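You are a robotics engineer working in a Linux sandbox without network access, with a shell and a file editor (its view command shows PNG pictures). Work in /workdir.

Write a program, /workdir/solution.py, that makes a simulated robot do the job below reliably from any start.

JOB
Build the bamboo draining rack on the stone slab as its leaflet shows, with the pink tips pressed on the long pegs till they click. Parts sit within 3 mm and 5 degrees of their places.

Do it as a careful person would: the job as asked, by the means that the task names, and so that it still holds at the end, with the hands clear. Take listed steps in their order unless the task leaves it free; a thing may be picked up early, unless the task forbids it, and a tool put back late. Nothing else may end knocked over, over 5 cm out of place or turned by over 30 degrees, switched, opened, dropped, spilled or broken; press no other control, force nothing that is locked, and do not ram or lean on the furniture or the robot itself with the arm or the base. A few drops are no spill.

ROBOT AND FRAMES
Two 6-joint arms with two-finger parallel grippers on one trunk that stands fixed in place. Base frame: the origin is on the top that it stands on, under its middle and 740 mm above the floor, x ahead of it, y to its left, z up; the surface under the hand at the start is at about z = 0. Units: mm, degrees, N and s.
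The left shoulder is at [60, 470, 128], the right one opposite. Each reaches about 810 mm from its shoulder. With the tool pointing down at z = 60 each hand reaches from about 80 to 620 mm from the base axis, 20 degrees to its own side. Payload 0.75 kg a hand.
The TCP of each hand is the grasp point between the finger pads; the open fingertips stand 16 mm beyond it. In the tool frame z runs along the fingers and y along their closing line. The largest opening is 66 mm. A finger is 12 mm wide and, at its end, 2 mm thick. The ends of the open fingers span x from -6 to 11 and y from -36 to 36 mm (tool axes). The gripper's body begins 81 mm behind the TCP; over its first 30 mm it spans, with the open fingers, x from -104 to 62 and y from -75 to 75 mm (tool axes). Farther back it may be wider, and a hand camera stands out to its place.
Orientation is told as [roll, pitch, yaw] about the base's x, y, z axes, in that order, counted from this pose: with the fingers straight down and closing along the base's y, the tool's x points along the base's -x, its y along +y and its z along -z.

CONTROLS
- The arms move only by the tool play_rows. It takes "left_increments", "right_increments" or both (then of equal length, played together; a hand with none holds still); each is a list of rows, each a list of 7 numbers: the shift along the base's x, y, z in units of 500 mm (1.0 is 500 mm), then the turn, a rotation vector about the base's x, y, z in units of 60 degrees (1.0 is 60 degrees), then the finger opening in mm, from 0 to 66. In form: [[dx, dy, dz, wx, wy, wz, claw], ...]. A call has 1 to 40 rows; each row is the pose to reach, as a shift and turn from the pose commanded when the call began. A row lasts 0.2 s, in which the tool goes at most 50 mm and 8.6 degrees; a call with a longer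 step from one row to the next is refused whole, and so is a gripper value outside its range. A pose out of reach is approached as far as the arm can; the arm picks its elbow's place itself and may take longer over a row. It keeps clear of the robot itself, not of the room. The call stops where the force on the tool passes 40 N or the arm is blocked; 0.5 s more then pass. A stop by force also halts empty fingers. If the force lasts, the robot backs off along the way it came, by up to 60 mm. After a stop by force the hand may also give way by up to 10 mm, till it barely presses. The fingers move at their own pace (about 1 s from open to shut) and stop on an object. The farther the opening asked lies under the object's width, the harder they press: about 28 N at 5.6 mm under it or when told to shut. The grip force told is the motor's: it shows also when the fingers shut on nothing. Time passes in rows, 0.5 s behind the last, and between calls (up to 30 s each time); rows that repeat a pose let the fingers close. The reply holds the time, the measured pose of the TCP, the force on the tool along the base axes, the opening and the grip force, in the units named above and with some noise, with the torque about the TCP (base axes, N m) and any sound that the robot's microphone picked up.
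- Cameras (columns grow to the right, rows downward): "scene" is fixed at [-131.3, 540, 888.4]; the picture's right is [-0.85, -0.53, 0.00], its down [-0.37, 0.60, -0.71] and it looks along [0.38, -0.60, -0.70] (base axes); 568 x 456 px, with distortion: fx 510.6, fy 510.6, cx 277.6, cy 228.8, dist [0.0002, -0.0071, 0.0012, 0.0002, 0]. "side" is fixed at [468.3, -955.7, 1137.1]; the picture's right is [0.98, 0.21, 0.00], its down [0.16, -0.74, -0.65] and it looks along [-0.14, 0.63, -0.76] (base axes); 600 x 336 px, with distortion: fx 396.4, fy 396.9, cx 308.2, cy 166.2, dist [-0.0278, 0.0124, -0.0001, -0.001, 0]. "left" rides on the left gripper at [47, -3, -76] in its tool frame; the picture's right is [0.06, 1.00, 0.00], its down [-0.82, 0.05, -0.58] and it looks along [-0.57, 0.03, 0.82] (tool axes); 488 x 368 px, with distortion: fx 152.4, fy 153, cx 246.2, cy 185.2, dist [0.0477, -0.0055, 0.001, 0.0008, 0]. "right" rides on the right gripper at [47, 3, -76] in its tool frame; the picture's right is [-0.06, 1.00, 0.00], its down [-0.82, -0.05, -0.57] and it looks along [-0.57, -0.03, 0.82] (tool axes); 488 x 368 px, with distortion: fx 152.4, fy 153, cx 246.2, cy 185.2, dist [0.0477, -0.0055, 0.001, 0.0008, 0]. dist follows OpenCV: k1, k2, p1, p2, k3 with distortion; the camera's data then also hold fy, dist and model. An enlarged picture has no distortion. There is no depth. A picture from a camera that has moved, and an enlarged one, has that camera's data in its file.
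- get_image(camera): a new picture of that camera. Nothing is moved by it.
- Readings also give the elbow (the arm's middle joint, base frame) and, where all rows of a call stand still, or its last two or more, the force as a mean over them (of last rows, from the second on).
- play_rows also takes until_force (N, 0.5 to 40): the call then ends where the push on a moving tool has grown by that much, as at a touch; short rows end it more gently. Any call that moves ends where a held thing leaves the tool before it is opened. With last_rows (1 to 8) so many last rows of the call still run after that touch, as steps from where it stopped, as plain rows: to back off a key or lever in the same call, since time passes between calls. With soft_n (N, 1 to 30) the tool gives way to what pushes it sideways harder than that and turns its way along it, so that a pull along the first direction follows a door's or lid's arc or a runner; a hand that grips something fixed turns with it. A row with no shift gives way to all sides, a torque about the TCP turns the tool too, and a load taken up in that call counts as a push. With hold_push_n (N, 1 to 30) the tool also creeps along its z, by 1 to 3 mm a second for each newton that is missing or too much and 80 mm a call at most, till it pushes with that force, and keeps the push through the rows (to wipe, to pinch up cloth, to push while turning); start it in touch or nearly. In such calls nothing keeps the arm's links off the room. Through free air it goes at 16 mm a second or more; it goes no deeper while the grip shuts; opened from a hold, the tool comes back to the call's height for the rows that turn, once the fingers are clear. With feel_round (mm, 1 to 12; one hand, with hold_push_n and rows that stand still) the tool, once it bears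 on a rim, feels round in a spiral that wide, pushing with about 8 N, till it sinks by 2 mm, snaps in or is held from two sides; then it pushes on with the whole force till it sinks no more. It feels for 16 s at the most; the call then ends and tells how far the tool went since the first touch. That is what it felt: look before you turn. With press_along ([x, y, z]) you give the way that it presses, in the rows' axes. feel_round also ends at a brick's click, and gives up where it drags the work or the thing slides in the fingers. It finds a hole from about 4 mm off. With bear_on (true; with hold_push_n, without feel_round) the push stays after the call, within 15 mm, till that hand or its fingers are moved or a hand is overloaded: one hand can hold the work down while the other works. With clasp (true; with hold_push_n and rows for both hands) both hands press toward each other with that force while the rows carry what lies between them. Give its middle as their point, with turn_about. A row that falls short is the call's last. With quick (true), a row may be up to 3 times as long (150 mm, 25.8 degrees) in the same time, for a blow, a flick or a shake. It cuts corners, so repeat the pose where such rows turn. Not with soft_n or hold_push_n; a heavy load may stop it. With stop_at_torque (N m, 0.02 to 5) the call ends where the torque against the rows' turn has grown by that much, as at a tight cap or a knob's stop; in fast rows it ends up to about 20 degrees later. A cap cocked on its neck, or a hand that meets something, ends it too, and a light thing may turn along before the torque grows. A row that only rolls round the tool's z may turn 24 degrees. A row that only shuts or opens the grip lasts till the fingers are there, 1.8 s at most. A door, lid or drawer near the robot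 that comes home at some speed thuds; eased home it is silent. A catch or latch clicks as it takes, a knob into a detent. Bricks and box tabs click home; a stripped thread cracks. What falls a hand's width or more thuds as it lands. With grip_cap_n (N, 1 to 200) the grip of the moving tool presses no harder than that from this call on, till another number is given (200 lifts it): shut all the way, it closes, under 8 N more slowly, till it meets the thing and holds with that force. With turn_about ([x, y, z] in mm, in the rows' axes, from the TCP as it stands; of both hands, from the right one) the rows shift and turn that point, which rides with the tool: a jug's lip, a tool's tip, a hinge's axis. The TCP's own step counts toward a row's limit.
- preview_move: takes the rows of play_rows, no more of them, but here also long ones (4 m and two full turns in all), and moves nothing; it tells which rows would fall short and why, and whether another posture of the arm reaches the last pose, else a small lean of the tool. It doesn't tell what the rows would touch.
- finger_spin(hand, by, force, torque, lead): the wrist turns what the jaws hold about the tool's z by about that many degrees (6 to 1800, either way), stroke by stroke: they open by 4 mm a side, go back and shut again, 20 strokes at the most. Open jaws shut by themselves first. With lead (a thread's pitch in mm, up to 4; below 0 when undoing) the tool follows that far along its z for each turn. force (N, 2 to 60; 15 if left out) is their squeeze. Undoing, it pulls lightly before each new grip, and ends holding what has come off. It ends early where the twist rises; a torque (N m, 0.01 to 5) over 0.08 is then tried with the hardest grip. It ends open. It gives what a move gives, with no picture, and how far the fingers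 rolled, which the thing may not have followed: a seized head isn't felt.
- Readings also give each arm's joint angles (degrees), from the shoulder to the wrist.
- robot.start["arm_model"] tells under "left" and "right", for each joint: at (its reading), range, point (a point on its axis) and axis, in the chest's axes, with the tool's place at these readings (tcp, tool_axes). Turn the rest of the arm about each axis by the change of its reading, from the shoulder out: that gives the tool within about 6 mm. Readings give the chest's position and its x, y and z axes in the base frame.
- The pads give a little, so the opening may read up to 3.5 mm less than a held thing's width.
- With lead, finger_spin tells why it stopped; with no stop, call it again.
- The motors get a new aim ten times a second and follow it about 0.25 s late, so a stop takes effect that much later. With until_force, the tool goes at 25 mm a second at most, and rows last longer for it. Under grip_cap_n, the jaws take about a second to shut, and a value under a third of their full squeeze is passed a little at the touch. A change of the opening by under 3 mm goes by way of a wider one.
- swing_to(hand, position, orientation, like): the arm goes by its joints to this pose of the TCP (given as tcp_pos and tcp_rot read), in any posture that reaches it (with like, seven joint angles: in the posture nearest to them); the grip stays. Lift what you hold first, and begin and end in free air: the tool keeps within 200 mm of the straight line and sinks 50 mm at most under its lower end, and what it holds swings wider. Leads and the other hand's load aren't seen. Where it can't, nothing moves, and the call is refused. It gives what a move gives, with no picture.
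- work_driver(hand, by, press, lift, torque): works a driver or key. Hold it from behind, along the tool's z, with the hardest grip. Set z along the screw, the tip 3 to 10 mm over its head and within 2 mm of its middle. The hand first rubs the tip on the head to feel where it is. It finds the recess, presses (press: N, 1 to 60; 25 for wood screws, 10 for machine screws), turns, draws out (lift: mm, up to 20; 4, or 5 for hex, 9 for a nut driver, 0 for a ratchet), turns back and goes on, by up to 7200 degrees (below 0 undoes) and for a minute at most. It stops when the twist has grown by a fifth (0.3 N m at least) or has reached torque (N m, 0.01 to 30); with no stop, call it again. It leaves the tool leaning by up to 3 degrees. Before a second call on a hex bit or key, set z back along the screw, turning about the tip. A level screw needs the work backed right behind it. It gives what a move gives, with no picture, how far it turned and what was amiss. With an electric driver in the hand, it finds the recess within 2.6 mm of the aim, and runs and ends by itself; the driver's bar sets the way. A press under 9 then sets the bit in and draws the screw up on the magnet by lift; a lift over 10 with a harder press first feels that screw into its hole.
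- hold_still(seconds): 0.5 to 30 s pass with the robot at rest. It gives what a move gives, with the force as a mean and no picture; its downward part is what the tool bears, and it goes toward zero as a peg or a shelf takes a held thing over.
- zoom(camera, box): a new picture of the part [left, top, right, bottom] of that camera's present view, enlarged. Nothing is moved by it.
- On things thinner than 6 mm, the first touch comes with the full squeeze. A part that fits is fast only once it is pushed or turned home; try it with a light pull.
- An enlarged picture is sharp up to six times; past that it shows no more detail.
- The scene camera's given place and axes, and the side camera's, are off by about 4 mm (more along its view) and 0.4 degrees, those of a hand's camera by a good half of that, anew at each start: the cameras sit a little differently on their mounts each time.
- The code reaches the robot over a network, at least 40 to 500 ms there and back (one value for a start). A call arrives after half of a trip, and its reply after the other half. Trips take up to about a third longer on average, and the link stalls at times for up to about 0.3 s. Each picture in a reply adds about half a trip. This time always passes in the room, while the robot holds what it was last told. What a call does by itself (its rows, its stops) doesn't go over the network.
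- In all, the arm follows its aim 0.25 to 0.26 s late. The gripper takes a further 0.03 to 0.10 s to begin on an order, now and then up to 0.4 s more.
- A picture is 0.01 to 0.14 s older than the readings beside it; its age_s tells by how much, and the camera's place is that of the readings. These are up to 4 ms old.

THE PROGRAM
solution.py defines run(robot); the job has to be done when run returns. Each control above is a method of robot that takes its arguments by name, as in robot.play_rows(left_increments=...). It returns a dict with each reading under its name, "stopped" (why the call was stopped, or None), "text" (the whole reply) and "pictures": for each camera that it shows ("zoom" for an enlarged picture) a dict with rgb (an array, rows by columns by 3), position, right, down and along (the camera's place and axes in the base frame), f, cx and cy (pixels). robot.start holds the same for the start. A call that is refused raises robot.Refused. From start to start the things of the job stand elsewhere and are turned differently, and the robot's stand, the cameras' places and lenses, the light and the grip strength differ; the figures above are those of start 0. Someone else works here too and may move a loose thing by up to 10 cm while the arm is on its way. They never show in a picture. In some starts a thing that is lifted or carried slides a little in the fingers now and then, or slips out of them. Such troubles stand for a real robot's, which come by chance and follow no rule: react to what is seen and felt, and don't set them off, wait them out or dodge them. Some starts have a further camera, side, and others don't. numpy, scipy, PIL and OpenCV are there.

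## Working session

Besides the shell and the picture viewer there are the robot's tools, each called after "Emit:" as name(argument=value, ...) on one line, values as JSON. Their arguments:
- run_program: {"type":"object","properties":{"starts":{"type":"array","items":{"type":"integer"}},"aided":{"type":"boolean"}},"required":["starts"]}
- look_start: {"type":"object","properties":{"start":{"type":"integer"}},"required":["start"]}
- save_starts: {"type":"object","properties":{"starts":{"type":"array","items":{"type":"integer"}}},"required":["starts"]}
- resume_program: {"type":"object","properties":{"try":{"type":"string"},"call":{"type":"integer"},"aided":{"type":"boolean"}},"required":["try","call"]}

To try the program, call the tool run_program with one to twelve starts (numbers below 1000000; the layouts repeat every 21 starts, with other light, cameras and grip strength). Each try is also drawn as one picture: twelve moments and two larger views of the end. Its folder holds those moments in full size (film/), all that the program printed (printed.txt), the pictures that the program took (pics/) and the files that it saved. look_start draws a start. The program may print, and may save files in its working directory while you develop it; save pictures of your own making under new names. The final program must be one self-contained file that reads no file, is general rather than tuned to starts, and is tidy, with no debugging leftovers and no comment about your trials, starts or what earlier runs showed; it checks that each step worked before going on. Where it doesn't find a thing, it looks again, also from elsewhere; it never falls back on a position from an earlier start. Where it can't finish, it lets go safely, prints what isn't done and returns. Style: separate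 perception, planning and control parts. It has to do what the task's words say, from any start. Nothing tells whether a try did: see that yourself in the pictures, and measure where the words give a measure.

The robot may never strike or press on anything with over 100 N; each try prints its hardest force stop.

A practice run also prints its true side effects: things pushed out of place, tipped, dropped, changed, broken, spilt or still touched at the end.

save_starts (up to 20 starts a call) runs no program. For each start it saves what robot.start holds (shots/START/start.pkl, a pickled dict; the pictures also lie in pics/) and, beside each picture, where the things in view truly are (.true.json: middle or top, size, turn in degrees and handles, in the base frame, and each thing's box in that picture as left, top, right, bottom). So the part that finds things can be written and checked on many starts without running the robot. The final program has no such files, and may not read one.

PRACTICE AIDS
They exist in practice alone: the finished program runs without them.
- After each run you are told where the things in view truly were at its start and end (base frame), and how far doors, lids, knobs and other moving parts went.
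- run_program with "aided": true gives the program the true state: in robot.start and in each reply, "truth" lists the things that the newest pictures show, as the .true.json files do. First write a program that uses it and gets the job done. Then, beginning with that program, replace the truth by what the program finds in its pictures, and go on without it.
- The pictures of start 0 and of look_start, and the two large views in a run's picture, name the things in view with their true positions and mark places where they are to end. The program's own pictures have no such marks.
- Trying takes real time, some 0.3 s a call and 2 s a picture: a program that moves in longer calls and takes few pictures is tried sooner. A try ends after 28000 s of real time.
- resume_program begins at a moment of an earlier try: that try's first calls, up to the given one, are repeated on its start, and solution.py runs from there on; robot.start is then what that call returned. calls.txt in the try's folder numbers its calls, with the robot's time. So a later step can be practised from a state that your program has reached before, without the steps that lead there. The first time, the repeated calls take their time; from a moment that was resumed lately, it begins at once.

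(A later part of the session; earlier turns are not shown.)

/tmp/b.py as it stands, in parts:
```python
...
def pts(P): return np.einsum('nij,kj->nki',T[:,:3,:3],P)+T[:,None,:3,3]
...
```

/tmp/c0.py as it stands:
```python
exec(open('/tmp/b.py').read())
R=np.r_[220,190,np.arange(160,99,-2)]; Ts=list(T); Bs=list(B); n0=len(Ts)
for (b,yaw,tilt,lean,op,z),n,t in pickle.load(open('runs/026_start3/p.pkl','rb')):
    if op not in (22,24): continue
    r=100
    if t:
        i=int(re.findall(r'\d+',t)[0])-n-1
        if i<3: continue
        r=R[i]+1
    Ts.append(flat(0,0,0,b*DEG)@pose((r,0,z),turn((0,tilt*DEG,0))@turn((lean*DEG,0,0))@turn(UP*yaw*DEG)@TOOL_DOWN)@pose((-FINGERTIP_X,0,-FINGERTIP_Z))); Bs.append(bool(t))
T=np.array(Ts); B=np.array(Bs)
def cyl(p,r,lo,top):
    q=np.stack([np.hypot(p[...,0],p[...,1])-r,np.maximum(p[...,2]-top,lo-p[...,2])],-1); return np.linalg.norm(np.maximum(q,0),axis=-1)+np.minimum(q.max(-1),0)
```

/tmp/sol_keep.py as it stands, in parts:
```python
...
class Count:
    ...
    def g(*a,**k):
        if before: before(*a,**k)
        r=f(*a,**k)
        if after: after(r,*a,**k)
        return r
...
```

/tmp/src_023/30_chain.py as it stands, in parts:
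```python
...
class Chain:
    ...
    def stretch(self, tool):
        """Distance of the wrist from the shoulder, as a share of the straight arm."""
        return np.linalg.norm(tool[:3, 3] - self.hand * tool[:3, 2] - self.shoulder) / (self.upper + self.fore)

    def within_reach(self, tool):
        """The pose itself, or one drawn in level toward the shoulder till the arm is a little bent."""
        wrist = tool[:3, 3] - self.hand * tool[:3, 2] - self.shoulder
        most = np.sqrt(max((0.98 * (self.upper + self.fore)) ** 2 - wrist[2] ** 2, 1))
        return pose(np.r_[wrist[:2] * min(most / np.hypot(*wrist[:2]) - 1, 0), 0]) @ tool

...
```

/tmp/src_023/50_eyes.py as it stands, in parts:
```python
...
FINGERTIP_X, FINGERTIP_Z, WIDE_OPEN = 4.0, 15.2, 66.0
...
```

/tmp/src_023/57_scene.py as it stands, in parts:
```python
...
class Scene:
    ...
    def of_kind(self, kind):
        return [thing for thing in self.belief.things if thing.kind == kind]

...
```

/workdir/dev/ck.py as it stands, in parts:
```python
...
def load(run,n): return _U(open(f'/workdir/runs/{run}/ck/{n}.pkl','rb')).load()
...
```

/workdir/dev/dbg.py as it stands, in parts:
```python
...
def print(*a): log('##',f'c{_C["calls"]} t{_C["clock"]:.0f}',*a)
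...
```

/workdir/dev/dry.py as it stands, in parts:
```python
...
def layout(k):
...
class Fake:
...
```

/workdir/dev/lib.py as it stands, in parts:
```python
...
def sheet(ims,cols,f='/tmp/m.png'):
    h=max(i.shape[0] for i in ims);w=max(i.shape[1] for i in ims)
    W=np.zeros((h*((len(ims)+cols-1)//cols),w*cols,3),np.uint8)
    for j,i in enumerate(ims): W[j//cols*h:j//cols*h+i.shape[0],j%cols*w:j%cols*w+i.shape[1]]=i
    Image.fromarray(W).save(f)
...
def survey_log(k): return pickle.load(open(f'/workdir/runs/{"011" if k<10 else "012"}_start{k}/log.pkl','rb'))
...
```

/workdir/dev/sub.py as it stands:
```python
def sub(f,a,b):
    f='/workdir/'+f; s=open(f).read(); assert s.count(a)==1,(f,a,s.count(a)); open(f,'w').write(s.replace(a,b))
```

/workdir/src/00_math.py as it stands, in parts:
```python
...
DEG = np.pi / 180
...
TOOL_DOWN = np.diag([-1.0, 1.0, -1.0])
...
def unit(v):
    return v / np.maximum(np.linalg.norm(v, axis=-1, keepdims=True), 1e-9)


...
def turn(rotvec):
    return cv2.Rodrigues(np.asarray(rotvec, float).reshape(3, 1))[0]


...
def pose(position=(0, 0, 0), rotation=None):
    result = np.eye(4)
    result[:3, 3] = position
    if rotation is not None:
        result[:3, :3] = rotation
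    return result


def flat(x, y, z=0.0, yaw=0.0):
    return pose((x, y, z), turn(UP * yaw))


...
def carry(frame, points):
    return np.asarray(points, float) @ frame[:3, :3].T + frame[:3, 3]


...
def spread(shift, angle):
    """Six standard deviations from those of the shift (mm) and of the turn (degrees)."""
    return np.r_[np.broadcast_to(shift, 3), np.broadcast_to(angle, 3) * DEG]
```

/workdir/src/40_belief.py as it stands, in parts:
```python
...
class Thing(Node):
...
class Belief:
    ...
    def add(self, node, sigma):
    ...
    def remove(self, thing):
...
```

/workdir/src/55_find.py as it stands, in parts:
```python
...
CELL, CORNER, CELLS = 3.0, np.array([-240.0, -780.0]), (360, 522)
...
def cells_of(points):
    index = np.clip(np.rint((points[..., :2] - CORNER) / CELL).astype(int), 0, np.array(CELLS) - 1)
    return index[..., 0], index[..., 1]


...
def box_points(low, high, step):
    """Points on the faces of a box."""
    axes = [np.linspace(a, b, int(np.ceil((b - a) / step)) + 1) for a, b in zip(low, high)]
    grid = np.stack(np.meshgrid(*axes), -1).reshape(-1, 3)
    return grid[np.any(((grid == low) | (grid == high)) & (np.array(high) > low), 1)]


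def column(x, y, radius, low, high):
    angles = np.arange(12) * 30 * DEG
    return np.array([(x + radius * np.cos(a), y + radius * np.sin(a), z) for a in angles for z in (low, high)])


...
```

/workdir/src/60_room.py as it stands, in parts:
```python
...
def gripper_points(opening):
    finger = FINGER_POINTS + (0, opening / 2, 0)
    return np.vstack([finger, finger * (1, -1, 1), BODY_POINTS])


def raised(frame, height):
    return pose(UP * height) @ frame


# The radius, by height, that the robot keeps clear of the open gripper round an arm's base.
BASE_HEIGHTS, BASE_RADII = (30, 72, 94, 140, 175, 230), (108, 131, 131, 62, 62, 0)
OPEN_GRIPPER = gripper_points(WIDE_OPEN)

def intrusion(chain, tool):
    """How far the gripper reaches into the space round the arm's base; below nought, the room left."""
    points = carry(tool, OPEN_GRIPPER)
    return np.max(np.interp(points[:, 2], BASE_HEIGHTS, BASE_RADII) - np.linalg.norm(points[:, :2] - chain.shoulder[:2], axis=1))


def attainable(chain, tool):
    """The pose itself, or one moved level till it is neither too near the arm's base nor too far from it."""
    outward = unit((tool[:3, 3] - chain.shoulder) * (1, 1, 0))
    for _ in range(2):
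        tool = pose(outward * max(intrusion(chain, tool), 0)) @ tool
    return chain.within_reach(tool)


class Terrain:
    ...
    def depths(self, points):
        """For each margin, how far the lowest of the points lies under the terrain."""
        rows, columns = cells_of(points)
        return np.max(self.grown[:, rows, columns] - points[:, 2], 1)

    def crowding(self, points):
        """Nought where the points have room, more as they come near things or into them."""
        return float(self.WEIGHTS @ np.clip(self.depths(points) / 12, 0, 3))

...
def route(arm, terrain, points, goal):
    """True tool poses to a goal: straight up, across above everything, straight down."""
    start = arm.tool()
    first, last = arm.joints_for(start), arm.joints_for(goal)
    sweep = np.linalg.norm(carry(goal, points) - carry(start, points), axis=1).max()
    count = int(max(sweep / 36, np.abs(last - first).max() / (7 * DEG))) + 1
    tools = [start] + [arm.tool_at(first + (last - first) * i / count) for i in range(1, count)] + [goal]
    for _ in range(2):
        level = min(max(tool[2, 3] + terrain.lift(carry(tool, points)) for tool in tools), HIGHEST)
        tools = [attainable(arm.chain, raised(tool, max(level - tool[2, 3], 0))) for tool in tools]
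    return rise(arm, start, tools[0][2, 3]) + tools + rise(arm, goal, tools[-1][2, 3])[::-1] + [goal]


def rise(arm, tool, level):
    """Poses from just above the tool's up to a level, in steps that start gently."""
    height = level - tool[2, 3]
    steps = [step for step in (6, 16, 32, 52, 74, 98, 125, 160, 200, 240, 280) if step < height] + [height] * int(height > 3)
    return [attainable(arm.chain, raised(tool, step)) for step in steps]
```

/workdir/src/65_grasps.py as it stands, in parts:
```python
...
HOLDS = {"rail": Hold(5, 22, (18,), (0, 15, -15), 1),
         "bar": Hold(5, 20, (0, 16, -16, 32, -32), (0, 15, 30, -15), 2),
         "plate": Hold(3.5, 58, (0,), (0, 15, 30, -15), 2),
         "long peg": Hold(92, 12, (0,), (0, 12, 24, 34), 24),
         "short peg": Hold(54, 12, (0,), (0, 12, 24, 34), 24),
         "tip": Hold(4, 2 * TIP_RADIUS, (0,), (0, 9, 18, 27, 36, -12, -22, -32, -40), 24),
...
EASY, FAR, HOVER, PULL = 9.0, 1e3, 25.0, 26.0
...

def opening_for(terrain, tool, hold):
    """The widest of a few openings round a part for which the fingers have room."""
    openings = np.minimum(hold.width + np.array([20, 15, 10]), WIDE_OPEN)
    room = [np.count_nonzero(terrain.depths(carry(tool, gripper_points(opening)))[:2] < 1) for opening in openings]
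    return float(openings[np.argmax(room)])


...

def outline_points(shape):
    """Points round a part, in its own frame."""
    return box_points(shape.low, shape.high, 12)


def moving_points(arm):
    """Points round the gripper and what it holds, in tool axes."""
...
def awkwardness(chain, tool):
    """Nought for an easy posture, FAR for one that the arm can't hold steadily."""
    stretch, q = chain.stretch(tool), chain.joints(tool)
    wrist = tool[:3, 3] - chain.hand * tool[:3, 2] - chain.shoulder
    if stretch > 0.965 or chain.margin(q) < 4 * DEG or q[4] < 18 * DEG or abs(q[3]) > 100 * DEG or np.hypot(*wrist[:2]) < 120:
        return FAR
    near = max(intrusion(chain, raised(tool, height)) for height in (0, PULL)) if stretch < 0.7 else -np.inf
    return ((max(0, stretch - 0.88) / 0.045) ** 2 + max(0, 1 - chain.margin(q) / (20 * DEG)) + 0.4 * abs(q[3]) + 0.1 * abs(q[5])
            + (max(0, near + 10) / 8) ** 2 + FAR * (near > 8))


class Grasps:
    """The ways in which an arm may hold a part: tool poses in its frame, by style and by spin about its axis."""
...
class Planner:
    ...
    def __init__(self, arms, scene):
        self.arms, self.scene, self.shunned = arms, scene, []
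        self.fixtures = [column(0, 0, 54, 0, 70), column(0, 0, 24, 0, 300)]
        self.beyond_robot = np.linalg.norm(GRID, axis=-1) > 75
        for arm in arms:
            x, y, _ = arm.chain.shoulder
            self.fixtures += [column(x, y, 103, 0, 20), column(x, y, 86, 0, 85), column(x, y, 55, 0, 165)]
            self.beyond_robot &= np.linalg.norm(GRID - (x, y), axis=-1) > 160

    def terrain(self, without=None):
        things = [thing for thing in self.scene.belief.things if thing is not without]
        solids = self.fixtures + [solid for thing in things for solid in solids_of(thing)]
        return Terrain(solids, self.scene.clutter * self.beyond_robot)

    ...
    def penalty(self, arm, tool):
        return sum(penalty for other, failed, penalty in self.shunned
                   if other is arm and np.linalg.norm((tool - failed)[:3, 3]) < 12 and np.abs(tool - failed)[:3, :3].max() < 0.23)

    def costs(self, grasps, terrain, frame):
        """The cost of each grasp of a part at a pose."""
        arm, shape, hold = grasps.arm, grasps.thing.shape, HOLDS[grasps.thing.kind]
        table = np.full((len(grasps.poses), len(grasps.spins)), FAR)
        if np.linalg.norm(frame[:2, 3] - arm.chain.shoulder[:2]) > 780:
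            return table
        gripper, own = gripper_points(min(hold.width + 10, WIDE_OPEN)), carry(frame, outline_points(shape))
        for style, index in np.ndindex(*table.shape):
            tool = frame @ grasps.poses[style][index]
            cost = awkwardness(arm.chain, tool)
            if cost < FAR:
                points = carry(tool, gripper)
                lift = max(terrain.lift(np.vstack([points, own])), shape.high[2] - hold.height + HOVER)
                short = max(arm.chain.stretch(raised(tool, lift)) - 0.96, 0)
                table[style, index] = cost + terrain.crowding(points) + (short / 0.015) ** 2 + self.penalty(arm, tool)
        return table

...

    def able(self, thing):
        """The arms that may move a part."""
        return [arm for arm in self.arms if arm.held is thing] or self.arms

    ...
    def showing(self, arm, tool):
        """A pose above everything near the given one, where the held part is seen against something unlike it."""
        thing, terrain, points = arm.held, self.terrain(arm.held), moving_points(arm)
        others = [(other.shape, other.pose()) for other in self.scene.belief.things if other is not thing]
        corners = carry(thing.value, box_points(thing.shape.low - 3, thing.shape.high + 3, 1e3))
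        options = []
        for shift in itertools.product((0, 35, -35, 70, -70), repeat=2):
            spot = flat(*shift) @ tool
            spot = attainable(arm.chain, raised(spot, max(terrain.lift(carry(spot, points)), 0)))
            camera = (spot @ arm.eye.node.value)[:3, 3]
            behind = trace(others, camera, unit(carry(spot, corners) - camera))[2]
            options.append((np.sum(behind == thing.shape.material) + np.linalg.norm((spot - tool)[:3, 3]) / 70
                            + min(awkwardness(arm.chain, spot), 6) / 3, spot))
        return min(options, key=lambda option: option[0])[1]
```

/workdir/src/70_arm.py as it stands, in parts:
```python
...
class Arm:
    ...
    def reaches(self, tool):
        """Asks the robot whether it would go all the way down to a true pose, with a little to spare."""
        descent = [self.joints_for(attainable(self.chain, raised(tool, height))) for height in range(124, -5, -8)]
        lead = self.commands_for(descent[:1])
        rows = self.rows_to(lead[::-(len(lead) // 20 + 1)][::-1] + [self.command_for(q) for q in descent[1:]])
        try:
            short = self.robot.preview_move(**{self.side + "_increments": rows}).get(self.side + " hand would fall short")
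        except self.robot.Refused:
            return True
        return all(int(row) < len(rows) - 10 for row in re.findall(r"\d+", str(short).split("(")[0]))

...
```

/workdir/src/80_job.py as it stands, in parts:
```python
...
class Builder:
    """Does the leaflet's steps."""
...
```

```bash
cd /workdir && cat > /tmp/c5.py <<'E'
exec(open('/tmp/c0.py').read())
G=gripper_points(66); G=G[~((G[:,0]<-25)&(G[:,2]<-85))]
print(len(G),len(gripper_points(66)))
for H,Rr in [((50,72,92,96,165,200),(90,133,133,60,60,0)),((50,74,92,96,165,200),(90,131,131,60,60,0)),((40,72,92,100,165,200),(90,132,132,58,58,0))]:
  for name,P in (('nocam',G),('all',gripper_points(66))):
    p=pts(P); d=(np.interp(p[...,2],H,Rr)-np.hypot(p[...,0],p[...,1])).max(1)
    print(name,Rr[1],'blocked',np.percentile(d[B],[0,1,5,25,50,75,95,100]).round(0),'free',np.percentile(d[~B],[50,90,99,100]).round(0),B.sum(),(~B).sum())
E
python3 /tmp/c5.py; grep -n "BODY_POINTS" src/*.py
```

```text
554 702
nocam 133 blocked [ 1.  8. 14. 29. 37. 43. 52. 63.] free [ 4. 37. 47. 48.] 324 151
all 133 blocked [ 1.  8. 14. 30. 37. 43. 52. 63.] free [ 4. 37. 47. 48.] 324 151
nocam 131 blocked [-1.  6. 12. 28. 35. 41. 50. 61.] free [ 1. 35. 45. 46.] 324 151
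all 131 blocked [-1.  6. 12. 28. 35. 41. 50. 61.] free [ 2. 35. 45. 46.] 324 151
nocam 132 blocked [ 0.  7. 14. 28. 36. 42. 51. 62.] free [ 3. 36. 46. 47.] 324 151
all 132 blocked [ 0.  7. 14. 28. 36. 42. 51. 62.] free [ 3. 36. 46. 47.] 324 151
src/60_room.py:16:BODY_POINTS = np.vstack([box_points((-23, -76, -98), (23, 76, -74), 12), box_points((23, -11, -93), (63, 11, -71), 11),
src/60_room.py:24:    return np.vstack([finger, finger * (1, -1, 1), BODY_POINTS])
```

```bash
cd /workdir && cat dev/sub.py && python3 - <<'E'
exec(open('dev/sub.py').read())
f='src/60_room.py'
sub(f,'''BASE_HEIGHTS, BASE_RADII = (30, 72, 94, 140, 175, 230), (108, 131, 131, 62, 62, 0)''','''BASE_HEIGHTS, BASE_RADII = (55, 76, 89, 92, 165, 200), (90, 132, 132, 60, 60, 0)''')
sub(f,'''def intrusion(chain, tool):
    """How far the gripper reaches into the space round the arm's base; below nought, the room left."""
    points = carry(tool, OPEN_GRIPPER)
    return np.max(np.interp(points[:, 2], BASE_HEIGHTS, BASE_RADII) - np.linalg.norm(points[:, :2] - chain.shoulder[:2], axis=1))


def attainable(chain, tool):
    """The pose itself, or one moved level till it is neither too near the arm's base nor too far from it."""
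    outward = unit((tool[:3, 3] - chain.shoulder) * (1, 1, 0))
    for _ in range(2):
        tool = pose(outward * max(intrusion(chain, tool), 0)) @ tool
    return chain.within_reach(tool)
''','''def intrusion(chain, tool, leeway=0):
    """How far the gripper, up to the leeway higher or lower, reaches into the space round the arm's base."""
    points = carry(tool, OPEN_GRIPPER)
    heights = np.clip(np.mean(BASE_HEIGHTS[1:3]), points[:, 2] - leeway, points[:, 2] + leeway)
    return np.max(np.interp(heights, BASE_HEIGHTS, BASE_RADII) - np.linalg.norm(points[:, :2] - chain.shoulder[:2], axis=1))


def attainable(chain, tool, lift=0):
    """A pose raised by the lift, and moved level till it is neither too near the arm's base nor too far from it."""
    tool, outward = raised(tool, lift), unit((tool[:3, 3] - chain.shoulder) * (1, 1, 0))
    for _ in range(2):
        tool = pose(outward * max(intrusion(chain, tool, np.clip(lift, 0, 20)), 0)) @ tool
    return chain.within_reach(tool)
''')
sub(f,'attainable(arm.chain, raised(tool, max(level - tool[2, 3], 0)))','attainable(arm.chain, tool, max(level - tool[2, 3], 0))')
sub(f,'attainable(arm.chain, raised(tool, step))','attainable(arm.chain, tool, step)')
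f='src/65_grasps.py'
sub(f,'near = max(intrusion(chain, raised(tool, height)) for height in (0, PULL)) if stretch < 0.7 else -np.inf','near = intrusion(chain, raised(tool, PULL / 2), PULL / 2) if stretch < 0.7 else -np.inf')
sub(f,'(max(0, near + 10) / 8) ** 2 + FAR * (near > 8))','(max(0, near + 6) / 6) ** 2 + FAR * (near > 8))')
sub(f,'column(x, y, 103, 0, 20), column(x, y, 86, 0, 85), column(x, y, 55, 0, 165)','column(x, y, 108, 0, 14), column(x, y, 68, 0, 85), column(x, y, 54, 0, 165)')
sub(f,'attainable(arm.chain, raised(spot, max(terrain.lift(carry(spot, points)), 0)))','attainable(arm.chain, spot, max(terrain.lift(carry(spot, points)), 0))')
sub(f,'''                points = carry(tool, gripper)
                lift = max(''','''                points = carry(tool, gripper)
                if np.linalg.norm(frame[:2, 3] - arm.chain.shoulder[:2]) < 165:
                    points = np.vstack([points, carry(attainable(arm.chain, tool, 2 * PULL), gripper)])
                lift = max(''')
sub('src/70_arm.py','attainable(self.chain, raised(tool, height))','attainable(self.chain, tool, height)')
E
grep -n "attainable" src/*.py; python3 dev/dry.py 3 5 9 & python3 dev/dry.py 10 11 15; wait
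```

```text
def sub(f,a,b):
    f='/workdir/'+f; s=open(f).read(); assert s.count(a)==1,(f,a,s.count(a)); open(f,'w').write(s.replace(a,b))
src/60_room.py:43:def attainable(chain, tool, lift=0):
src/60_room.py:87:        tools = [attainable(arm.chain, tool, max(level - tool[2, 3], 0)) for tool in tools]
src/60_room.py:95:    return [attainable(arm.chain, tool, step) for step in steps]
src/65_grasps.py:120:                    points = np.vstack([points, carry(attainable(arm.chain, tool, 2 * PULL), gripper)])
src/65_grasps.py:204:            spot = attainable(arm.chain, spot, max(terrain.lift(carry(spot, points)), 0))
src/70_arm.py:101:        descent = [self.joints_for(attainable(self.chain, tool, height)) for height in range(124, -5, -8)]
src/80_job.py:44:        arm.follow(route(arm, self.planner.terrain(arm.held), moving_points(arm), attainable(arm.chain, goal)))
3 r:r2t15 r2t0 b:r0t0 r2t15 l5t30 r3t15 p:l~0t0 r0t0 l:r0t0 r0t0 r0t0 r0t0 t:r1t0 r1t9 r4t9 r8t40 s:r0t12 r0t12 r0t0 r0t0 c:r0t12 26s rows3109 calls365 []
5 r:r1t0 r1t0 b:r2t30 r3t30 l3t15 l1t0 p:l~1t15 r0t0 l:r1t12 r0t12 r0t12 r0t0 t:r2t18 r2t9 r2t0 r11t12 s:r1t12 r0t12 r0t0 r0t0 c:r0t12 34s rows2948 calls360 ['tip:i9 s0.354 m28 w59', 'tip:i10 s0.354 m28 w59', 'tip:i9 s0.349 m28 w58']
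9 r:r1t0 r1t15 b:r2t30 l2t0 l1t0 l1t0 p:l~1t0 r0t0 l:r0t12 r0t0 r0t12 r0t0 t:r2t0 r2t9 r2t0 r17t40 s:r1t12 r1t12 r0t0 r1t0 c:r0t0 34s rows2954 calls359 []
10 r:r1t0 r2t0 b:r0t0 r2t0 l3t15 l1t0 p:l~1t0 r0t0 l:r1t12 r0t12 r0t12 r0t0 t:r2t18 r2t9 r5t9 r83t40 s:r0t12 r0t12 r0t0 r0t0 c:r0t0 34s rows2975 calls359 ['tip:hit20', 'tip:hit23']
11 r:r6t0 r1t0 b:r0t0 r6t30 l3t15 l1t0 p:l~1t0 r0t0 l:r1t12 r0t12 r0t12 r0t0 t:r1t18 r2t9 r5t9 r11t40 s:r1t12 r1t12 r0t0 r0t0 c:r0t0 34s rows2917 calls360 []
15 r:r3t0 r1t0 b:r0t0 r2t0 l3t15 l1t0 p:l~1t0 r0t0 l:r1t12 r0t12 r0t12 r0t0 t:r2t18 r1t9 r3t18 r10t40 s:r0t12 r0t12 r0t0 r0t0 c:r0t0 34s rows3088 calls365 []
```

```bash
cd /workdir && cat > /tmp/t10.py <<'E'
import sys; K=int(sys.argv[1]); sys.argv=sys.argv[:1]
exec(open('/workdir/dev/dry.py').read())
r=Fake(K); b=r.b=Builder(r); B=b.belief; things,b.scene.clutter=layout(K)
for kind,v,p in things:
    if kind!='long peg' and kind not in('rail','bar','plate'): B.add(Thing(kind,v if p is None else things[p][1]@v,None),spread(1,1))
tips=b.scene.of_kind('tip'); arm=b.arms[0]
for t in B.things: print(t.kind,t.pose()[:2,3].round(),end='; ')
tip=min(tips,key=lambda t:np.linalg.norm(t.pose()[:2,3]-(60,-470)))
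for t in tips:
    if t is not tip: B.remove(t)
ter=b.planner.terrain(tip); g=Grasps(arm,tip); tab=b.planner.costs(g,ter,tip.pose())
print(); print(tip.pose()[:2,3])
for s in range(len(tab)):
    i=tab[s].argmin(); tool=tip.pose()@g.poses[s][i]
    print(HOLDS['tip'].tilts[s],i*15,round(tab[s,i],1),'awk',round(awkwardness(arm.chain,tool),1),'near',round(intrusion(arm.chain,raised(tool,13),13)),ter.depths(carry(tool,gripper_points(27))).round())
im=cv2.applyColorMap(np.clip(ter.grown[0],0,255).astype(np.uint8),cv2.COLORMAP_JET)
c=cells_of(tip.pose()[None,:3,3]); cv2.circle(im,(int(c[1][0]),int(c[0][0])),3,(255,255,255),-1)
r0,c0=int(c[0][0]),int(c[1][0]); n=int(220/CELL)
im=im[max(r0-n,0):r0+n,max(c0-n,0):c0+n][::-1,::-1]
im=cv2.resize(im,(500,500),interpolation=cv2.INTER_NEAREST)
s=np.array(Image.open(f'/workdir/shots/{K}/pics/000_right.png').convert('RGB')); s2=np.array(Image.open(f'/workdir/shots/{K}/pics/000_scene.png').convert('RGB'))
sheet([im[...,::-1],s2],2)
E
python3 /tmp/t10.py 10
```

```text
slab [ 301. -130.]; holder [ 285. -369.]; short peg [ 231. -404.]; short peg [ 270. -394.]; short peg [ 311. -385.]; short peg [ 350. -376.]; cup [ 444. -411.]; tip [ 202. -501.]; tip [ 299. -462.]; tip [  63. -269.]; tip [ 529. -386.]; 
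[ 201.64 -501.39]
0 0 1000.0 awk 1016.1 near 18 [ 99.  99. 110. 121. 141.]
9 0 1000.0 awk 1000.0 near 59 [ 97.  97. 108. 119. 140.]
18 150 86.6 awk 2.6 near 1 [117. 127. 127. 136. 144.]
27 195 86.7 awk 2.7 near 2 [ 89.  93. 105. 116. 138.]
36 195 85.1 awk 1.1 near -6 [ 95.  95.  95. 106. 137.]
-12 345 84.0 awk 0.0 near -9 [114. 114. 125. 134. 143.]
-22 345 84.0 awk 0.0 near -17 [115. 121. 130. 138. 146.]
-32 345 84.0 awk 0.0 near -26 [131. 131. 132. 142. 149.]
-40 30 78.0 awk 2.2 near 3 [ 31.  57.  57.  98. 106.]
```

View /tmp/m.png

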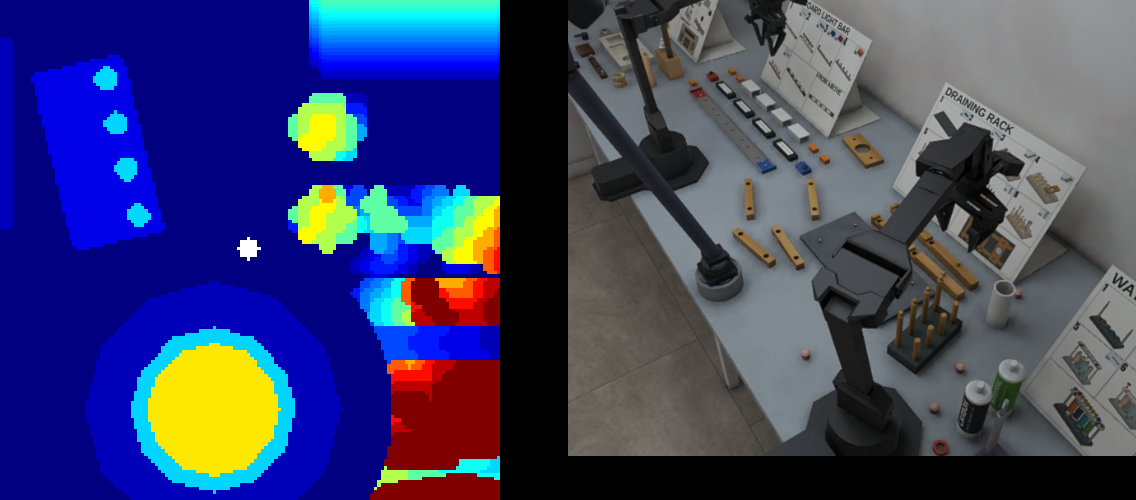

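```bash
cd /workdir && cat > /tmp/t11.py <<'E'
import sys; K=int(sys.argv[1]); sys.argv=sys.argv[:1]
exec(open('/workdir/dev/dry.py').read())
r=Fake(K); b=r.b=Builder(r); B=b.belief; things,b.scene.clutter=layout(K)
for kind,v,p in things:
    if kind!='long peg' and kind not in('rail','bar','plate'): B.add(Thing(kind,v if p is None else things[p][1]@v,None),spread(1,1))
tips=b.scene.of_kind('tip'); arm=b.arms[0]
tip=min(tips,key=lambda t:np.linalg.norm(t.pose()[:2,3]-(60,-470)))
for t in tips:
    if t is not tip: B.remove(t)
ter=b.planner.terrain(tip); G=gripper_points(27); out=[]
for h in (4,8):
 for lean in (0,-8,8,-15,15):
  for tilt in range(-64,50,6):
   for spin in range(0,360,6):
    tool=flat(*tip.pose()[:2,3],h,spin*DEG)@pose(rotation=turn((lean*DEG,0,0))@turn((0,-tilt*DEG,0))@TOOL_DOWN)@pose((-FINGERTIP_X,0,-FINGERTIP_Z))
    p=carry(tool,G); d=ter.depths(p[p[:,2]>14])
    if d[0]>12: continue
    out.append((ter.crowding(p),h,lean,tilt,spin,intrusion(arm.chain,tool),intrusion(arm.chain,raised(tool,13),13),awkwardness(arm.chain,tool),*d))
out=np.array(out); out=out[out[:,6]<14]
for h in (4,8):
  for lean in (0,-8,8,-15,15):
    o=out[(out[:,1]==h)&(out[:,2]==lean)]; o=o[np.argsort(o[:,0]+np.maximum(o[:,6],0))][:2]
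    for x in o: print(x.round(0).astype(int))
E
python3 /tmp/t11.py 10
```

```text
[  42    4  -15   44  228   10   13 1011   11   55   55   96  104]
[  32    8    0   38  216    8   14 1012   10   19   23   73   93]
[  39    8   -8   44  222    9   13 1010   10   31   48   80  101]
[  35    8  -15   44  228   10   13 1011    7   51   51   92  100]
```

```bash
cd /workdir && cat > /tmp/t12.py <<'E'
exec(open('/workdir/dev/lib.py').read())
S,log=survey_log(10)
ims=[r['pictures'][kw['camera']]['rgb'] for n,kw,r in log if n=='get_image']
a=ims[0][:230,130:]; b=ims[6][:,:]; c=ims[7][:230,130:]
sc=S['pictures']['scene']['rgb'][300:,300:]
sheet([cv2.resize(x,None,fx=k,fy=k,interpolation=cv2.INTER_CUBIC) for x,k in ((a,2),(sc,2.7))],2)
import json
for f in glob.glob('/workdir/shots/10/pics/*.true.json'):
    for t in json.load(open(f))['things']:
        if t['centre'][1]<-480: print(f[-22:],{k:v for k,v in t.items() if k in('name','centre','size','foot_top_z')})
things,H=pickle.load(open('/workdir/dev/cache/10.pkl','rb'))
xs=np.arange(190,345,8); 
print('   ',xs)
for y in range(-520,-610,-8):
    p=np.c_[xs,np.full(len(xs),y),0*xs]; r,c=cells_of(p); print(y,H[r,c].astype(int))
E
python3 /tmp/t12.py
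```

```text
    [190 198 206 214 222 230 238 246 254 262 270 278 286 294 302 310 318 326 334 342]
-520 [0 0 0 0 0 0 0 0 0 0 0 0 0 0 0 0 0 0 0 0]
-528 [0 0 0 0 0 0 0 0 0 0 0 0 0 0 0 0 0 0 0 0]
-536 [0 0 0 0 0 0 0 0 0 0 0 0 0 0 0 0 0 0 0 0]
-544 [  0   0   0   0  38 119   0   0   0   0   0   0   0   0 119 119   0   0   0   0]
-552 [  0   0   0 160 140 140 140   0   0   0   0   0   0 160 140 140 140   0   0   0]
-560 [  0   0   0 140 160 160 140 140   0   0   0   0 140 160 160 160 140 119 119   0]
-568 [  0   0 140 140 140 140 160 180   0   0   0   0 140 140 160 160 140 119 119   0]
-576 [  0   0   0 119 140 140 140 119   0   0   0   0  99 140 140 140 140 119 119   0]
-584 [  0   0   0 119 119 140  50  26   0   0   0   0  86 119 119 119  38  14  14   0]
-592 [  0   0   0 119 119 140  50  26   0   0   0   0  86 119 119 119  38  14  14   0]
-600 [14  0  0  0 99 62 50 50  0  0  0  0  0  0 74 50 38 14 14  0]
-608 [ 26  14   0   0  86  74 119   0   0   0   0   0   0   0   0   0   0   0   0   0]
```

View /tmp/m.png

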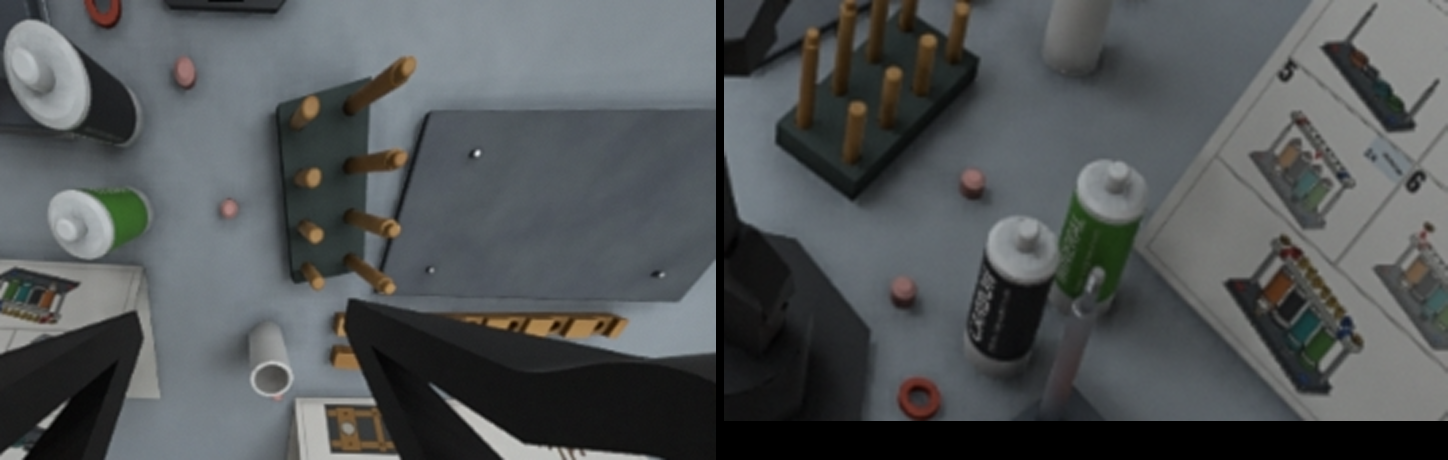

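```bash
cd /workdir && python3 - <<'E'
s=open('/tmp/t11.py').read()
a=s.index('ter=b.planner')
s=s[:a]+'''ter=b.planner.terrain(tip); out=[]
for h in (4,7):
 for aside in (0,10,-10,19,-19):
  G=gripper_points(27+2*abs(aside))
  for tilt in (0,4,-6,9,18,27,36,-12,-22,-32,-40):
   for spin in range(0,360,5):
    tool=flat(*tip.pose()[:2,3],h,spin*DEG)@pose(rotation=turn((0,-tilt*DEG,0))@TOOL_DOWN)@pose((-FINGERTIP_X,aside,-FINGERTIP_Z))
    p=carry(tool,G); d=ter.depths(p)
    if d[0]>12: continue
    out.append((ter.crowding(p),h,aside,tilt,spin,intrusion(arm.chain,tool),intrusion(arm.chain,raised(tool,13),13),awkwardness(arm.chain,tool),*d))
out=np.array(out); out=out[out[:,6]<14]
for h in (4,7):
    o=out[(out[:,1]==h)]; o=o[np.argsort(o[:,0]+o[:,7])][:5]
    for x in o: print(x.round(0).astype(int))
'''
open('/tmp/t13.py','w').write(s)
E
for k in 10 9 5; do echo L$k; python3 /tmp/t13.py $k; done
```

```text
L10
L9
[  6   4 -19 -40 355 -24  -7   0  -1  -1  16  83  96]
[  5   4 -19 -32 355 -12   0   1  -1  -1  15  82  93]
[  4   4 -19 -22   0  -4   3   2  -2  -2   9  33  79]
[  7   4 -10 -40 350 -23  -2   0  -1   9   9  16  98]
[  9   4 -19 -40 350 -21  -2   0  -1  -1  78  98 129]
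[  5   7 -19 -40 355 -24  -7   0  -4  -4  13  80  93]
[  5   7 -10 -40 350 -19  -2   0  -4   6   6  13  95]
[  5   7 -19 -32 355 -12   0   1  -4  -4  12  79  90]
[  4   7 -19 -22   0  -4   3   2  -5  -5   6  30  76]
[  5   7   0 -40 345 -13   3   2  -2   6   6  13  82]
L5
[  0   4  19 -12  20  -8  -4   0  -1   0   0   0   0]
[ 0  4 19 -6 15 -5 -3  0 -3 -3 -3 -3 14]
[  0   4  19 -12  25  -3   1   1  -3  -1   0   0   2]
[  2   4  19 -12  15 -12  -9   0   0   0   0   0  32]
[ 1  4 19 -6 10 -3 -1  1 -3 -3 -3  1 38]
[  0   7  19 -12  20  -8  -4   0  -4  -3  -3  -3  -3]
[ 0  7 19 -6 15 -5 -3  0 -6 -6 -6 -6 11]
[  1   7  19 -12  15 -12  -9   0  -3  -3  -3  -3  29]
[  0   7  19 -12  25  -3   1   1  -6  -4  -3  -3  -1]
[ 1  7 19 -6 10 -3 -1  1 -6 -6 -6 -2 35]
```

```bash
cd /workdir && python3 - <<'E'
exec(open('dev/sub.py').read())
f='src/65_grasps.py'
sub(f,'''def opening_for(terrain, tool, hold):
    """The widest of a few openings round a part for which the fingers have room."""
    openings = np.minimum(hold.width + np.array([20, 15, 10]), WIDE_OPEN)''','''def opening_for(terrain, tool, width):
    """The widest of a few openings round a width for which the fingers have room."""
    openings = np.minimum(width + np.array([20, 15, 10]), WIDE_OPEN)''')
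a=open(f).read(); i=a.index('    def costs(self'); j=a.index('    def able(self')
a=a[:i]+'''    def cost(self, arm, terrain, thing, frame, grasp, aside=0):
        """The cost of a grasp of a part at a pose, with the jaws' middle that far aside of the part's."""
        hold, tool = HOLDS[thing.kind], frame @ grasp @ flat(0, aside)
        cost = awkwardness(arm.chain, tool) + abs(aside) / 8
        if cost >= FAR:
            return FAR
        gripper = gripper_points(min(hold.width + 2 * abs(aside) + 10, WIDE_OPEN))
        points = carry(tool, gripper)
        if np.linalg.norm(frame[:2, 3] - arm.chain.shoulder[:2]) < 165:
            points = np.vstack([points, carry(attainable(arm.chain, tool, 2 * PULL), gripper)])
        lift = terrain.lift(np.vstack([points, carry(frame, thing.shape.outline)]))
        short = max(arm.chain.stretch(raised(tool, max(lift, thing.shape.high[2] - hold.height + HOVER))) - 0.96, 0)
        return cost + terrain.crowding(points) + (short / 0.015) ** 2 + self.penalty(arm, tool)

    def entry(self, arm, terrain, thing, grasp):
        """The cost of taking a grasp and how far aside to take it: a loose tip slides to the middle as the jaws shut."""
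        best = (self.cost(arm, terrain, thing, thing.pose(), grasp), 0)
        if thing.kind == "tip" and best[0] > 2 and arm.chain.stretch(thing.pose() @ grasp) < 1:
            best = min([best] + [(self.cost(arm, terrain, thing, thing.pose(), grasp, aside), aside) for aside in ASIDES])
        return best

    def costs(self, grasps, terrain, frame):
        """The cost of each grasp of a part at a pose."""
        return np.array([[self.cost(grasps.arm, terrain, grasps.thing, frame, grasp) for grasp in row] for row in grasps.poses])

    def first_costs(self, grasps, terrain):
        """The cost of taking each grasp where the part is now; in the hand, only the present one is to be had."""
        if grasps.arm.held is grasps.thing:
            return np.where(grasps.spins == 0, 0, FAR)[None]
        return np.array([[self.entry(grasps.arm, terrain, grasps.thing, grasp)[0] for grasp in row] for row in grasps.poses])

'''+a[j:]
a=a.replace('''def outline_points(shape):
    """Points round a part, in its own frame."""
    return box_points(shape.low, shape.high, 12)


''','')
open(f,'w').write(a)
E
grep -n "outline_points\|opening_for" src/*.py; grep -n "class Shape" -A32 src/10_shapes.py; grep -n "def box_points" -A10 src/*.py
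```

```text
src/65_grasps.py:25:def opening_for(terrain, tool, width):
src/65_grasps.py:40:    load = [carry(arm.held.value, outline_points(arm.held.shape))] if arm.held else []
src/65_grasps.py:153:        terrain, outline = self.terrain(thing), outline_points(thing.shape)
src/80_job.py:143:        arm.grip = opening_for(self.planner.terrain(thing), thing.pose() @ move.grasp, hold)
src/80_job.py:202:        points = carry(thing.pose(), outline_points(thing.shape))
src/80_job.py:224:        arm.set_grip(opening_for(self.planner.terrain(thing), arm.tool(), hold))
15:class Shape:
16-    """A rigid part as boxes and upright cones, with points along the edges that it can show."""
17-
18-    STEP = 1.5
19-
20-    def __init__(self, material):
21-        self.material = material
22-        self.boxes, self.cones, self.holes, self.rows = [], [], [], []
23-
24-    def add_box(self, low, high):
25-        self.boxes.append((low, high))
26-
27-    def add_point(self, corner, along, face, other, fillet):
28-        """A point of the edge, rounded by the fillet, between two faces with the given normals."""
29-        face, other = np.array(face, float), np.array(other, float)
30-        self.rows.append(np.r_[corner - fillet * (face + other) / (1 + face @ other), along, face, other, fillet, 0])
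31-
32-    def add_line(self, start, end, face, other, fillet, margin=1.0):
33-        start, end = np.array(start, float), np.array(end, float)
34-        along = unit(end - start)
35-        for s in np.arange(margin + self.STEP / 2, np.linalg.norm(end - start) - margin, self.STEP):
36-            self.add_point(start + s * along, along, face, other, fillet)
37-
38-    def add_ring(self, x, y, z, radius, face=(0, 1), other=(0, 1), fillet=0.0):
39-        """A circular edge; the normals of its faces are given as (outward, upward)."""
40-        count = int(max(12, 2 * np.pi * radius / self.STEP))
41-        for angle in np.arange(count) * 2 * np.pi / count:
42-            out = np.array([np.cos(angle), np.sin(angle), 0])
43-            self.add_point(out * radius + (x, y, z), np.cross(UP, out), out * face[0] + UP * face[1],
44-                           out * other[0] + UP * other[1], fillet)
45-
46-    def add_hole(self, x, y, z, radius, through=1e4):
47-        self.holes.append((x, y, z, radius, through))
src/55_find.py:22:def box_points(low, high, step):
src/55_find.py-23-    """Points on the faces of a box."""
src/55_find.py-24-    axes = [np.linspace(a, b, int(np.ceil((b - a) / step)) + 1) for a, b in zip(low, high)]
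src/55_find.py-25-    grid = np.stack(np.meshgrid(*axes), -1).reshape(-1, 3)
src/55_find.py-26-    return grid[np.any(((grid == low) | (grid == high)) & (np.array(high) > low), 1)]
src/55_find.py-27-
src/55_find.py-28-
src/55_find.py-29-def column(x, y, radius, low, high):
src/55_find.py-30-    angles = np.arange(12) * 30 * DEG
src/55_find.py-31-    return np.array([(x + radius * np.cos(a), y + radius * np.sin(a), z) for a in angles for z in (low, high)])
src/55_find.py-32-
```

```bash
cd /workdir && sed -n 47,85p src/10_shapes.py; sed -n 1,14p src/10_shapes.py
```

```text
        self.holes.append((x, y, z, radius, through))
        self.add_ring(x, y, z, radius)

    def add_turned(self, x, y, profile, material=None):
        """A turned solid from its profile of (radius, height, fillet), bottom first."""
        normals = [(0, -1)]
        for (r0, z0, f0), (r1, z1, f1) in zip(profile, profile[1:]):
            normals.append(unit(np.array([z1 - z0, r0 - r1], float)))
            if z1 > z0:
                self.cones.append((x, y, r0, z0, r1, z1, self.material if material is None else material))
            if z1 > z0 and r0 == r1:
                for z in np.arange(z0 + f0 + self.STEP / 2, z1 - f1, self.STEP):
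                    self.rows += [np.r_[x, y, z, UP, np.zeros(6), r0, side] for side in (-1, 1)]
        for (radius, z, fillet), face, other in zip(profile, normals, normals[1:] + [(0, 1)]):
            self.add_ring(x, y, z, radius, face, other, fillet)

    def add_prism(self, outline, half_width, fillet):
        """The edges of an anticlockwise outline in x and z, drawn out along y."""
        corners = np.array([(x, 0, z) for x, z in outline], float)
        across = np.array([0.0, 1.0, 0.0])
        for before, here, after in zip(np.roll(corners, 1, 0), corners, np.roll(corners, -1, 0)):
            face, last = unit(np.cross(across, after - here)), unit(np.cross(across, here - before))
            for side in (-across, across):
                self.add_line(here + side * half_width, after + side * half_width, face, side, fillet)
            if last @ (after - here) < 0:
                self.add_line(here - across * half_width, here + across * half_width, face, last, fillet)

    def add_block(self, half_length, half_width, height, fillet):
        self.add_box((-half_length, -half_width, 0), (half_length, half_width, height))
        self.add_prism([(-half_length, 0), (half_length, 0), (half_length, height), (-half_length, height)],
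                       half_width, fillet)

    def finish(self):
        self.rows = np.array(self.rows)
        self.rank = (np.arange(len(self.rows)) * 0.381966) % 1
        self.fillet = np.where(self.rows[:, 13] == 0, self.rows[:, 12], 0)
        self.boxes = np.array(self.boxes, float).reshape(-1, 2, 3)
        corners = [c for box in self.boxes for c in box]
        for x, y, r0, z0, r1, z1, _ in self.cones:

# ======================================================================== perception: shapes

def tone(rgb):
    """Brightness and two hues on a log scale, so that exposure and colour cast only shift them."""
    logs = np.log(np.asarray(rgb, np.float32) + 10)
    return logs @ np.array([[1 / 6, 1, -0.7], [1 / 6, 0, 1.4], [1 / 6, -1, -0.7]], np.float32)


TABLE, STONE, BAMBOO, PINK, WHITE, GREEN, STEEL = range(7)
TONES = tone([(150, 152, 155), (88, 90, 94), (205, 152, 85), (210, 145, 140), (215, 212, 208),
              (58, 68, 64), (150, 150, 150)])
```

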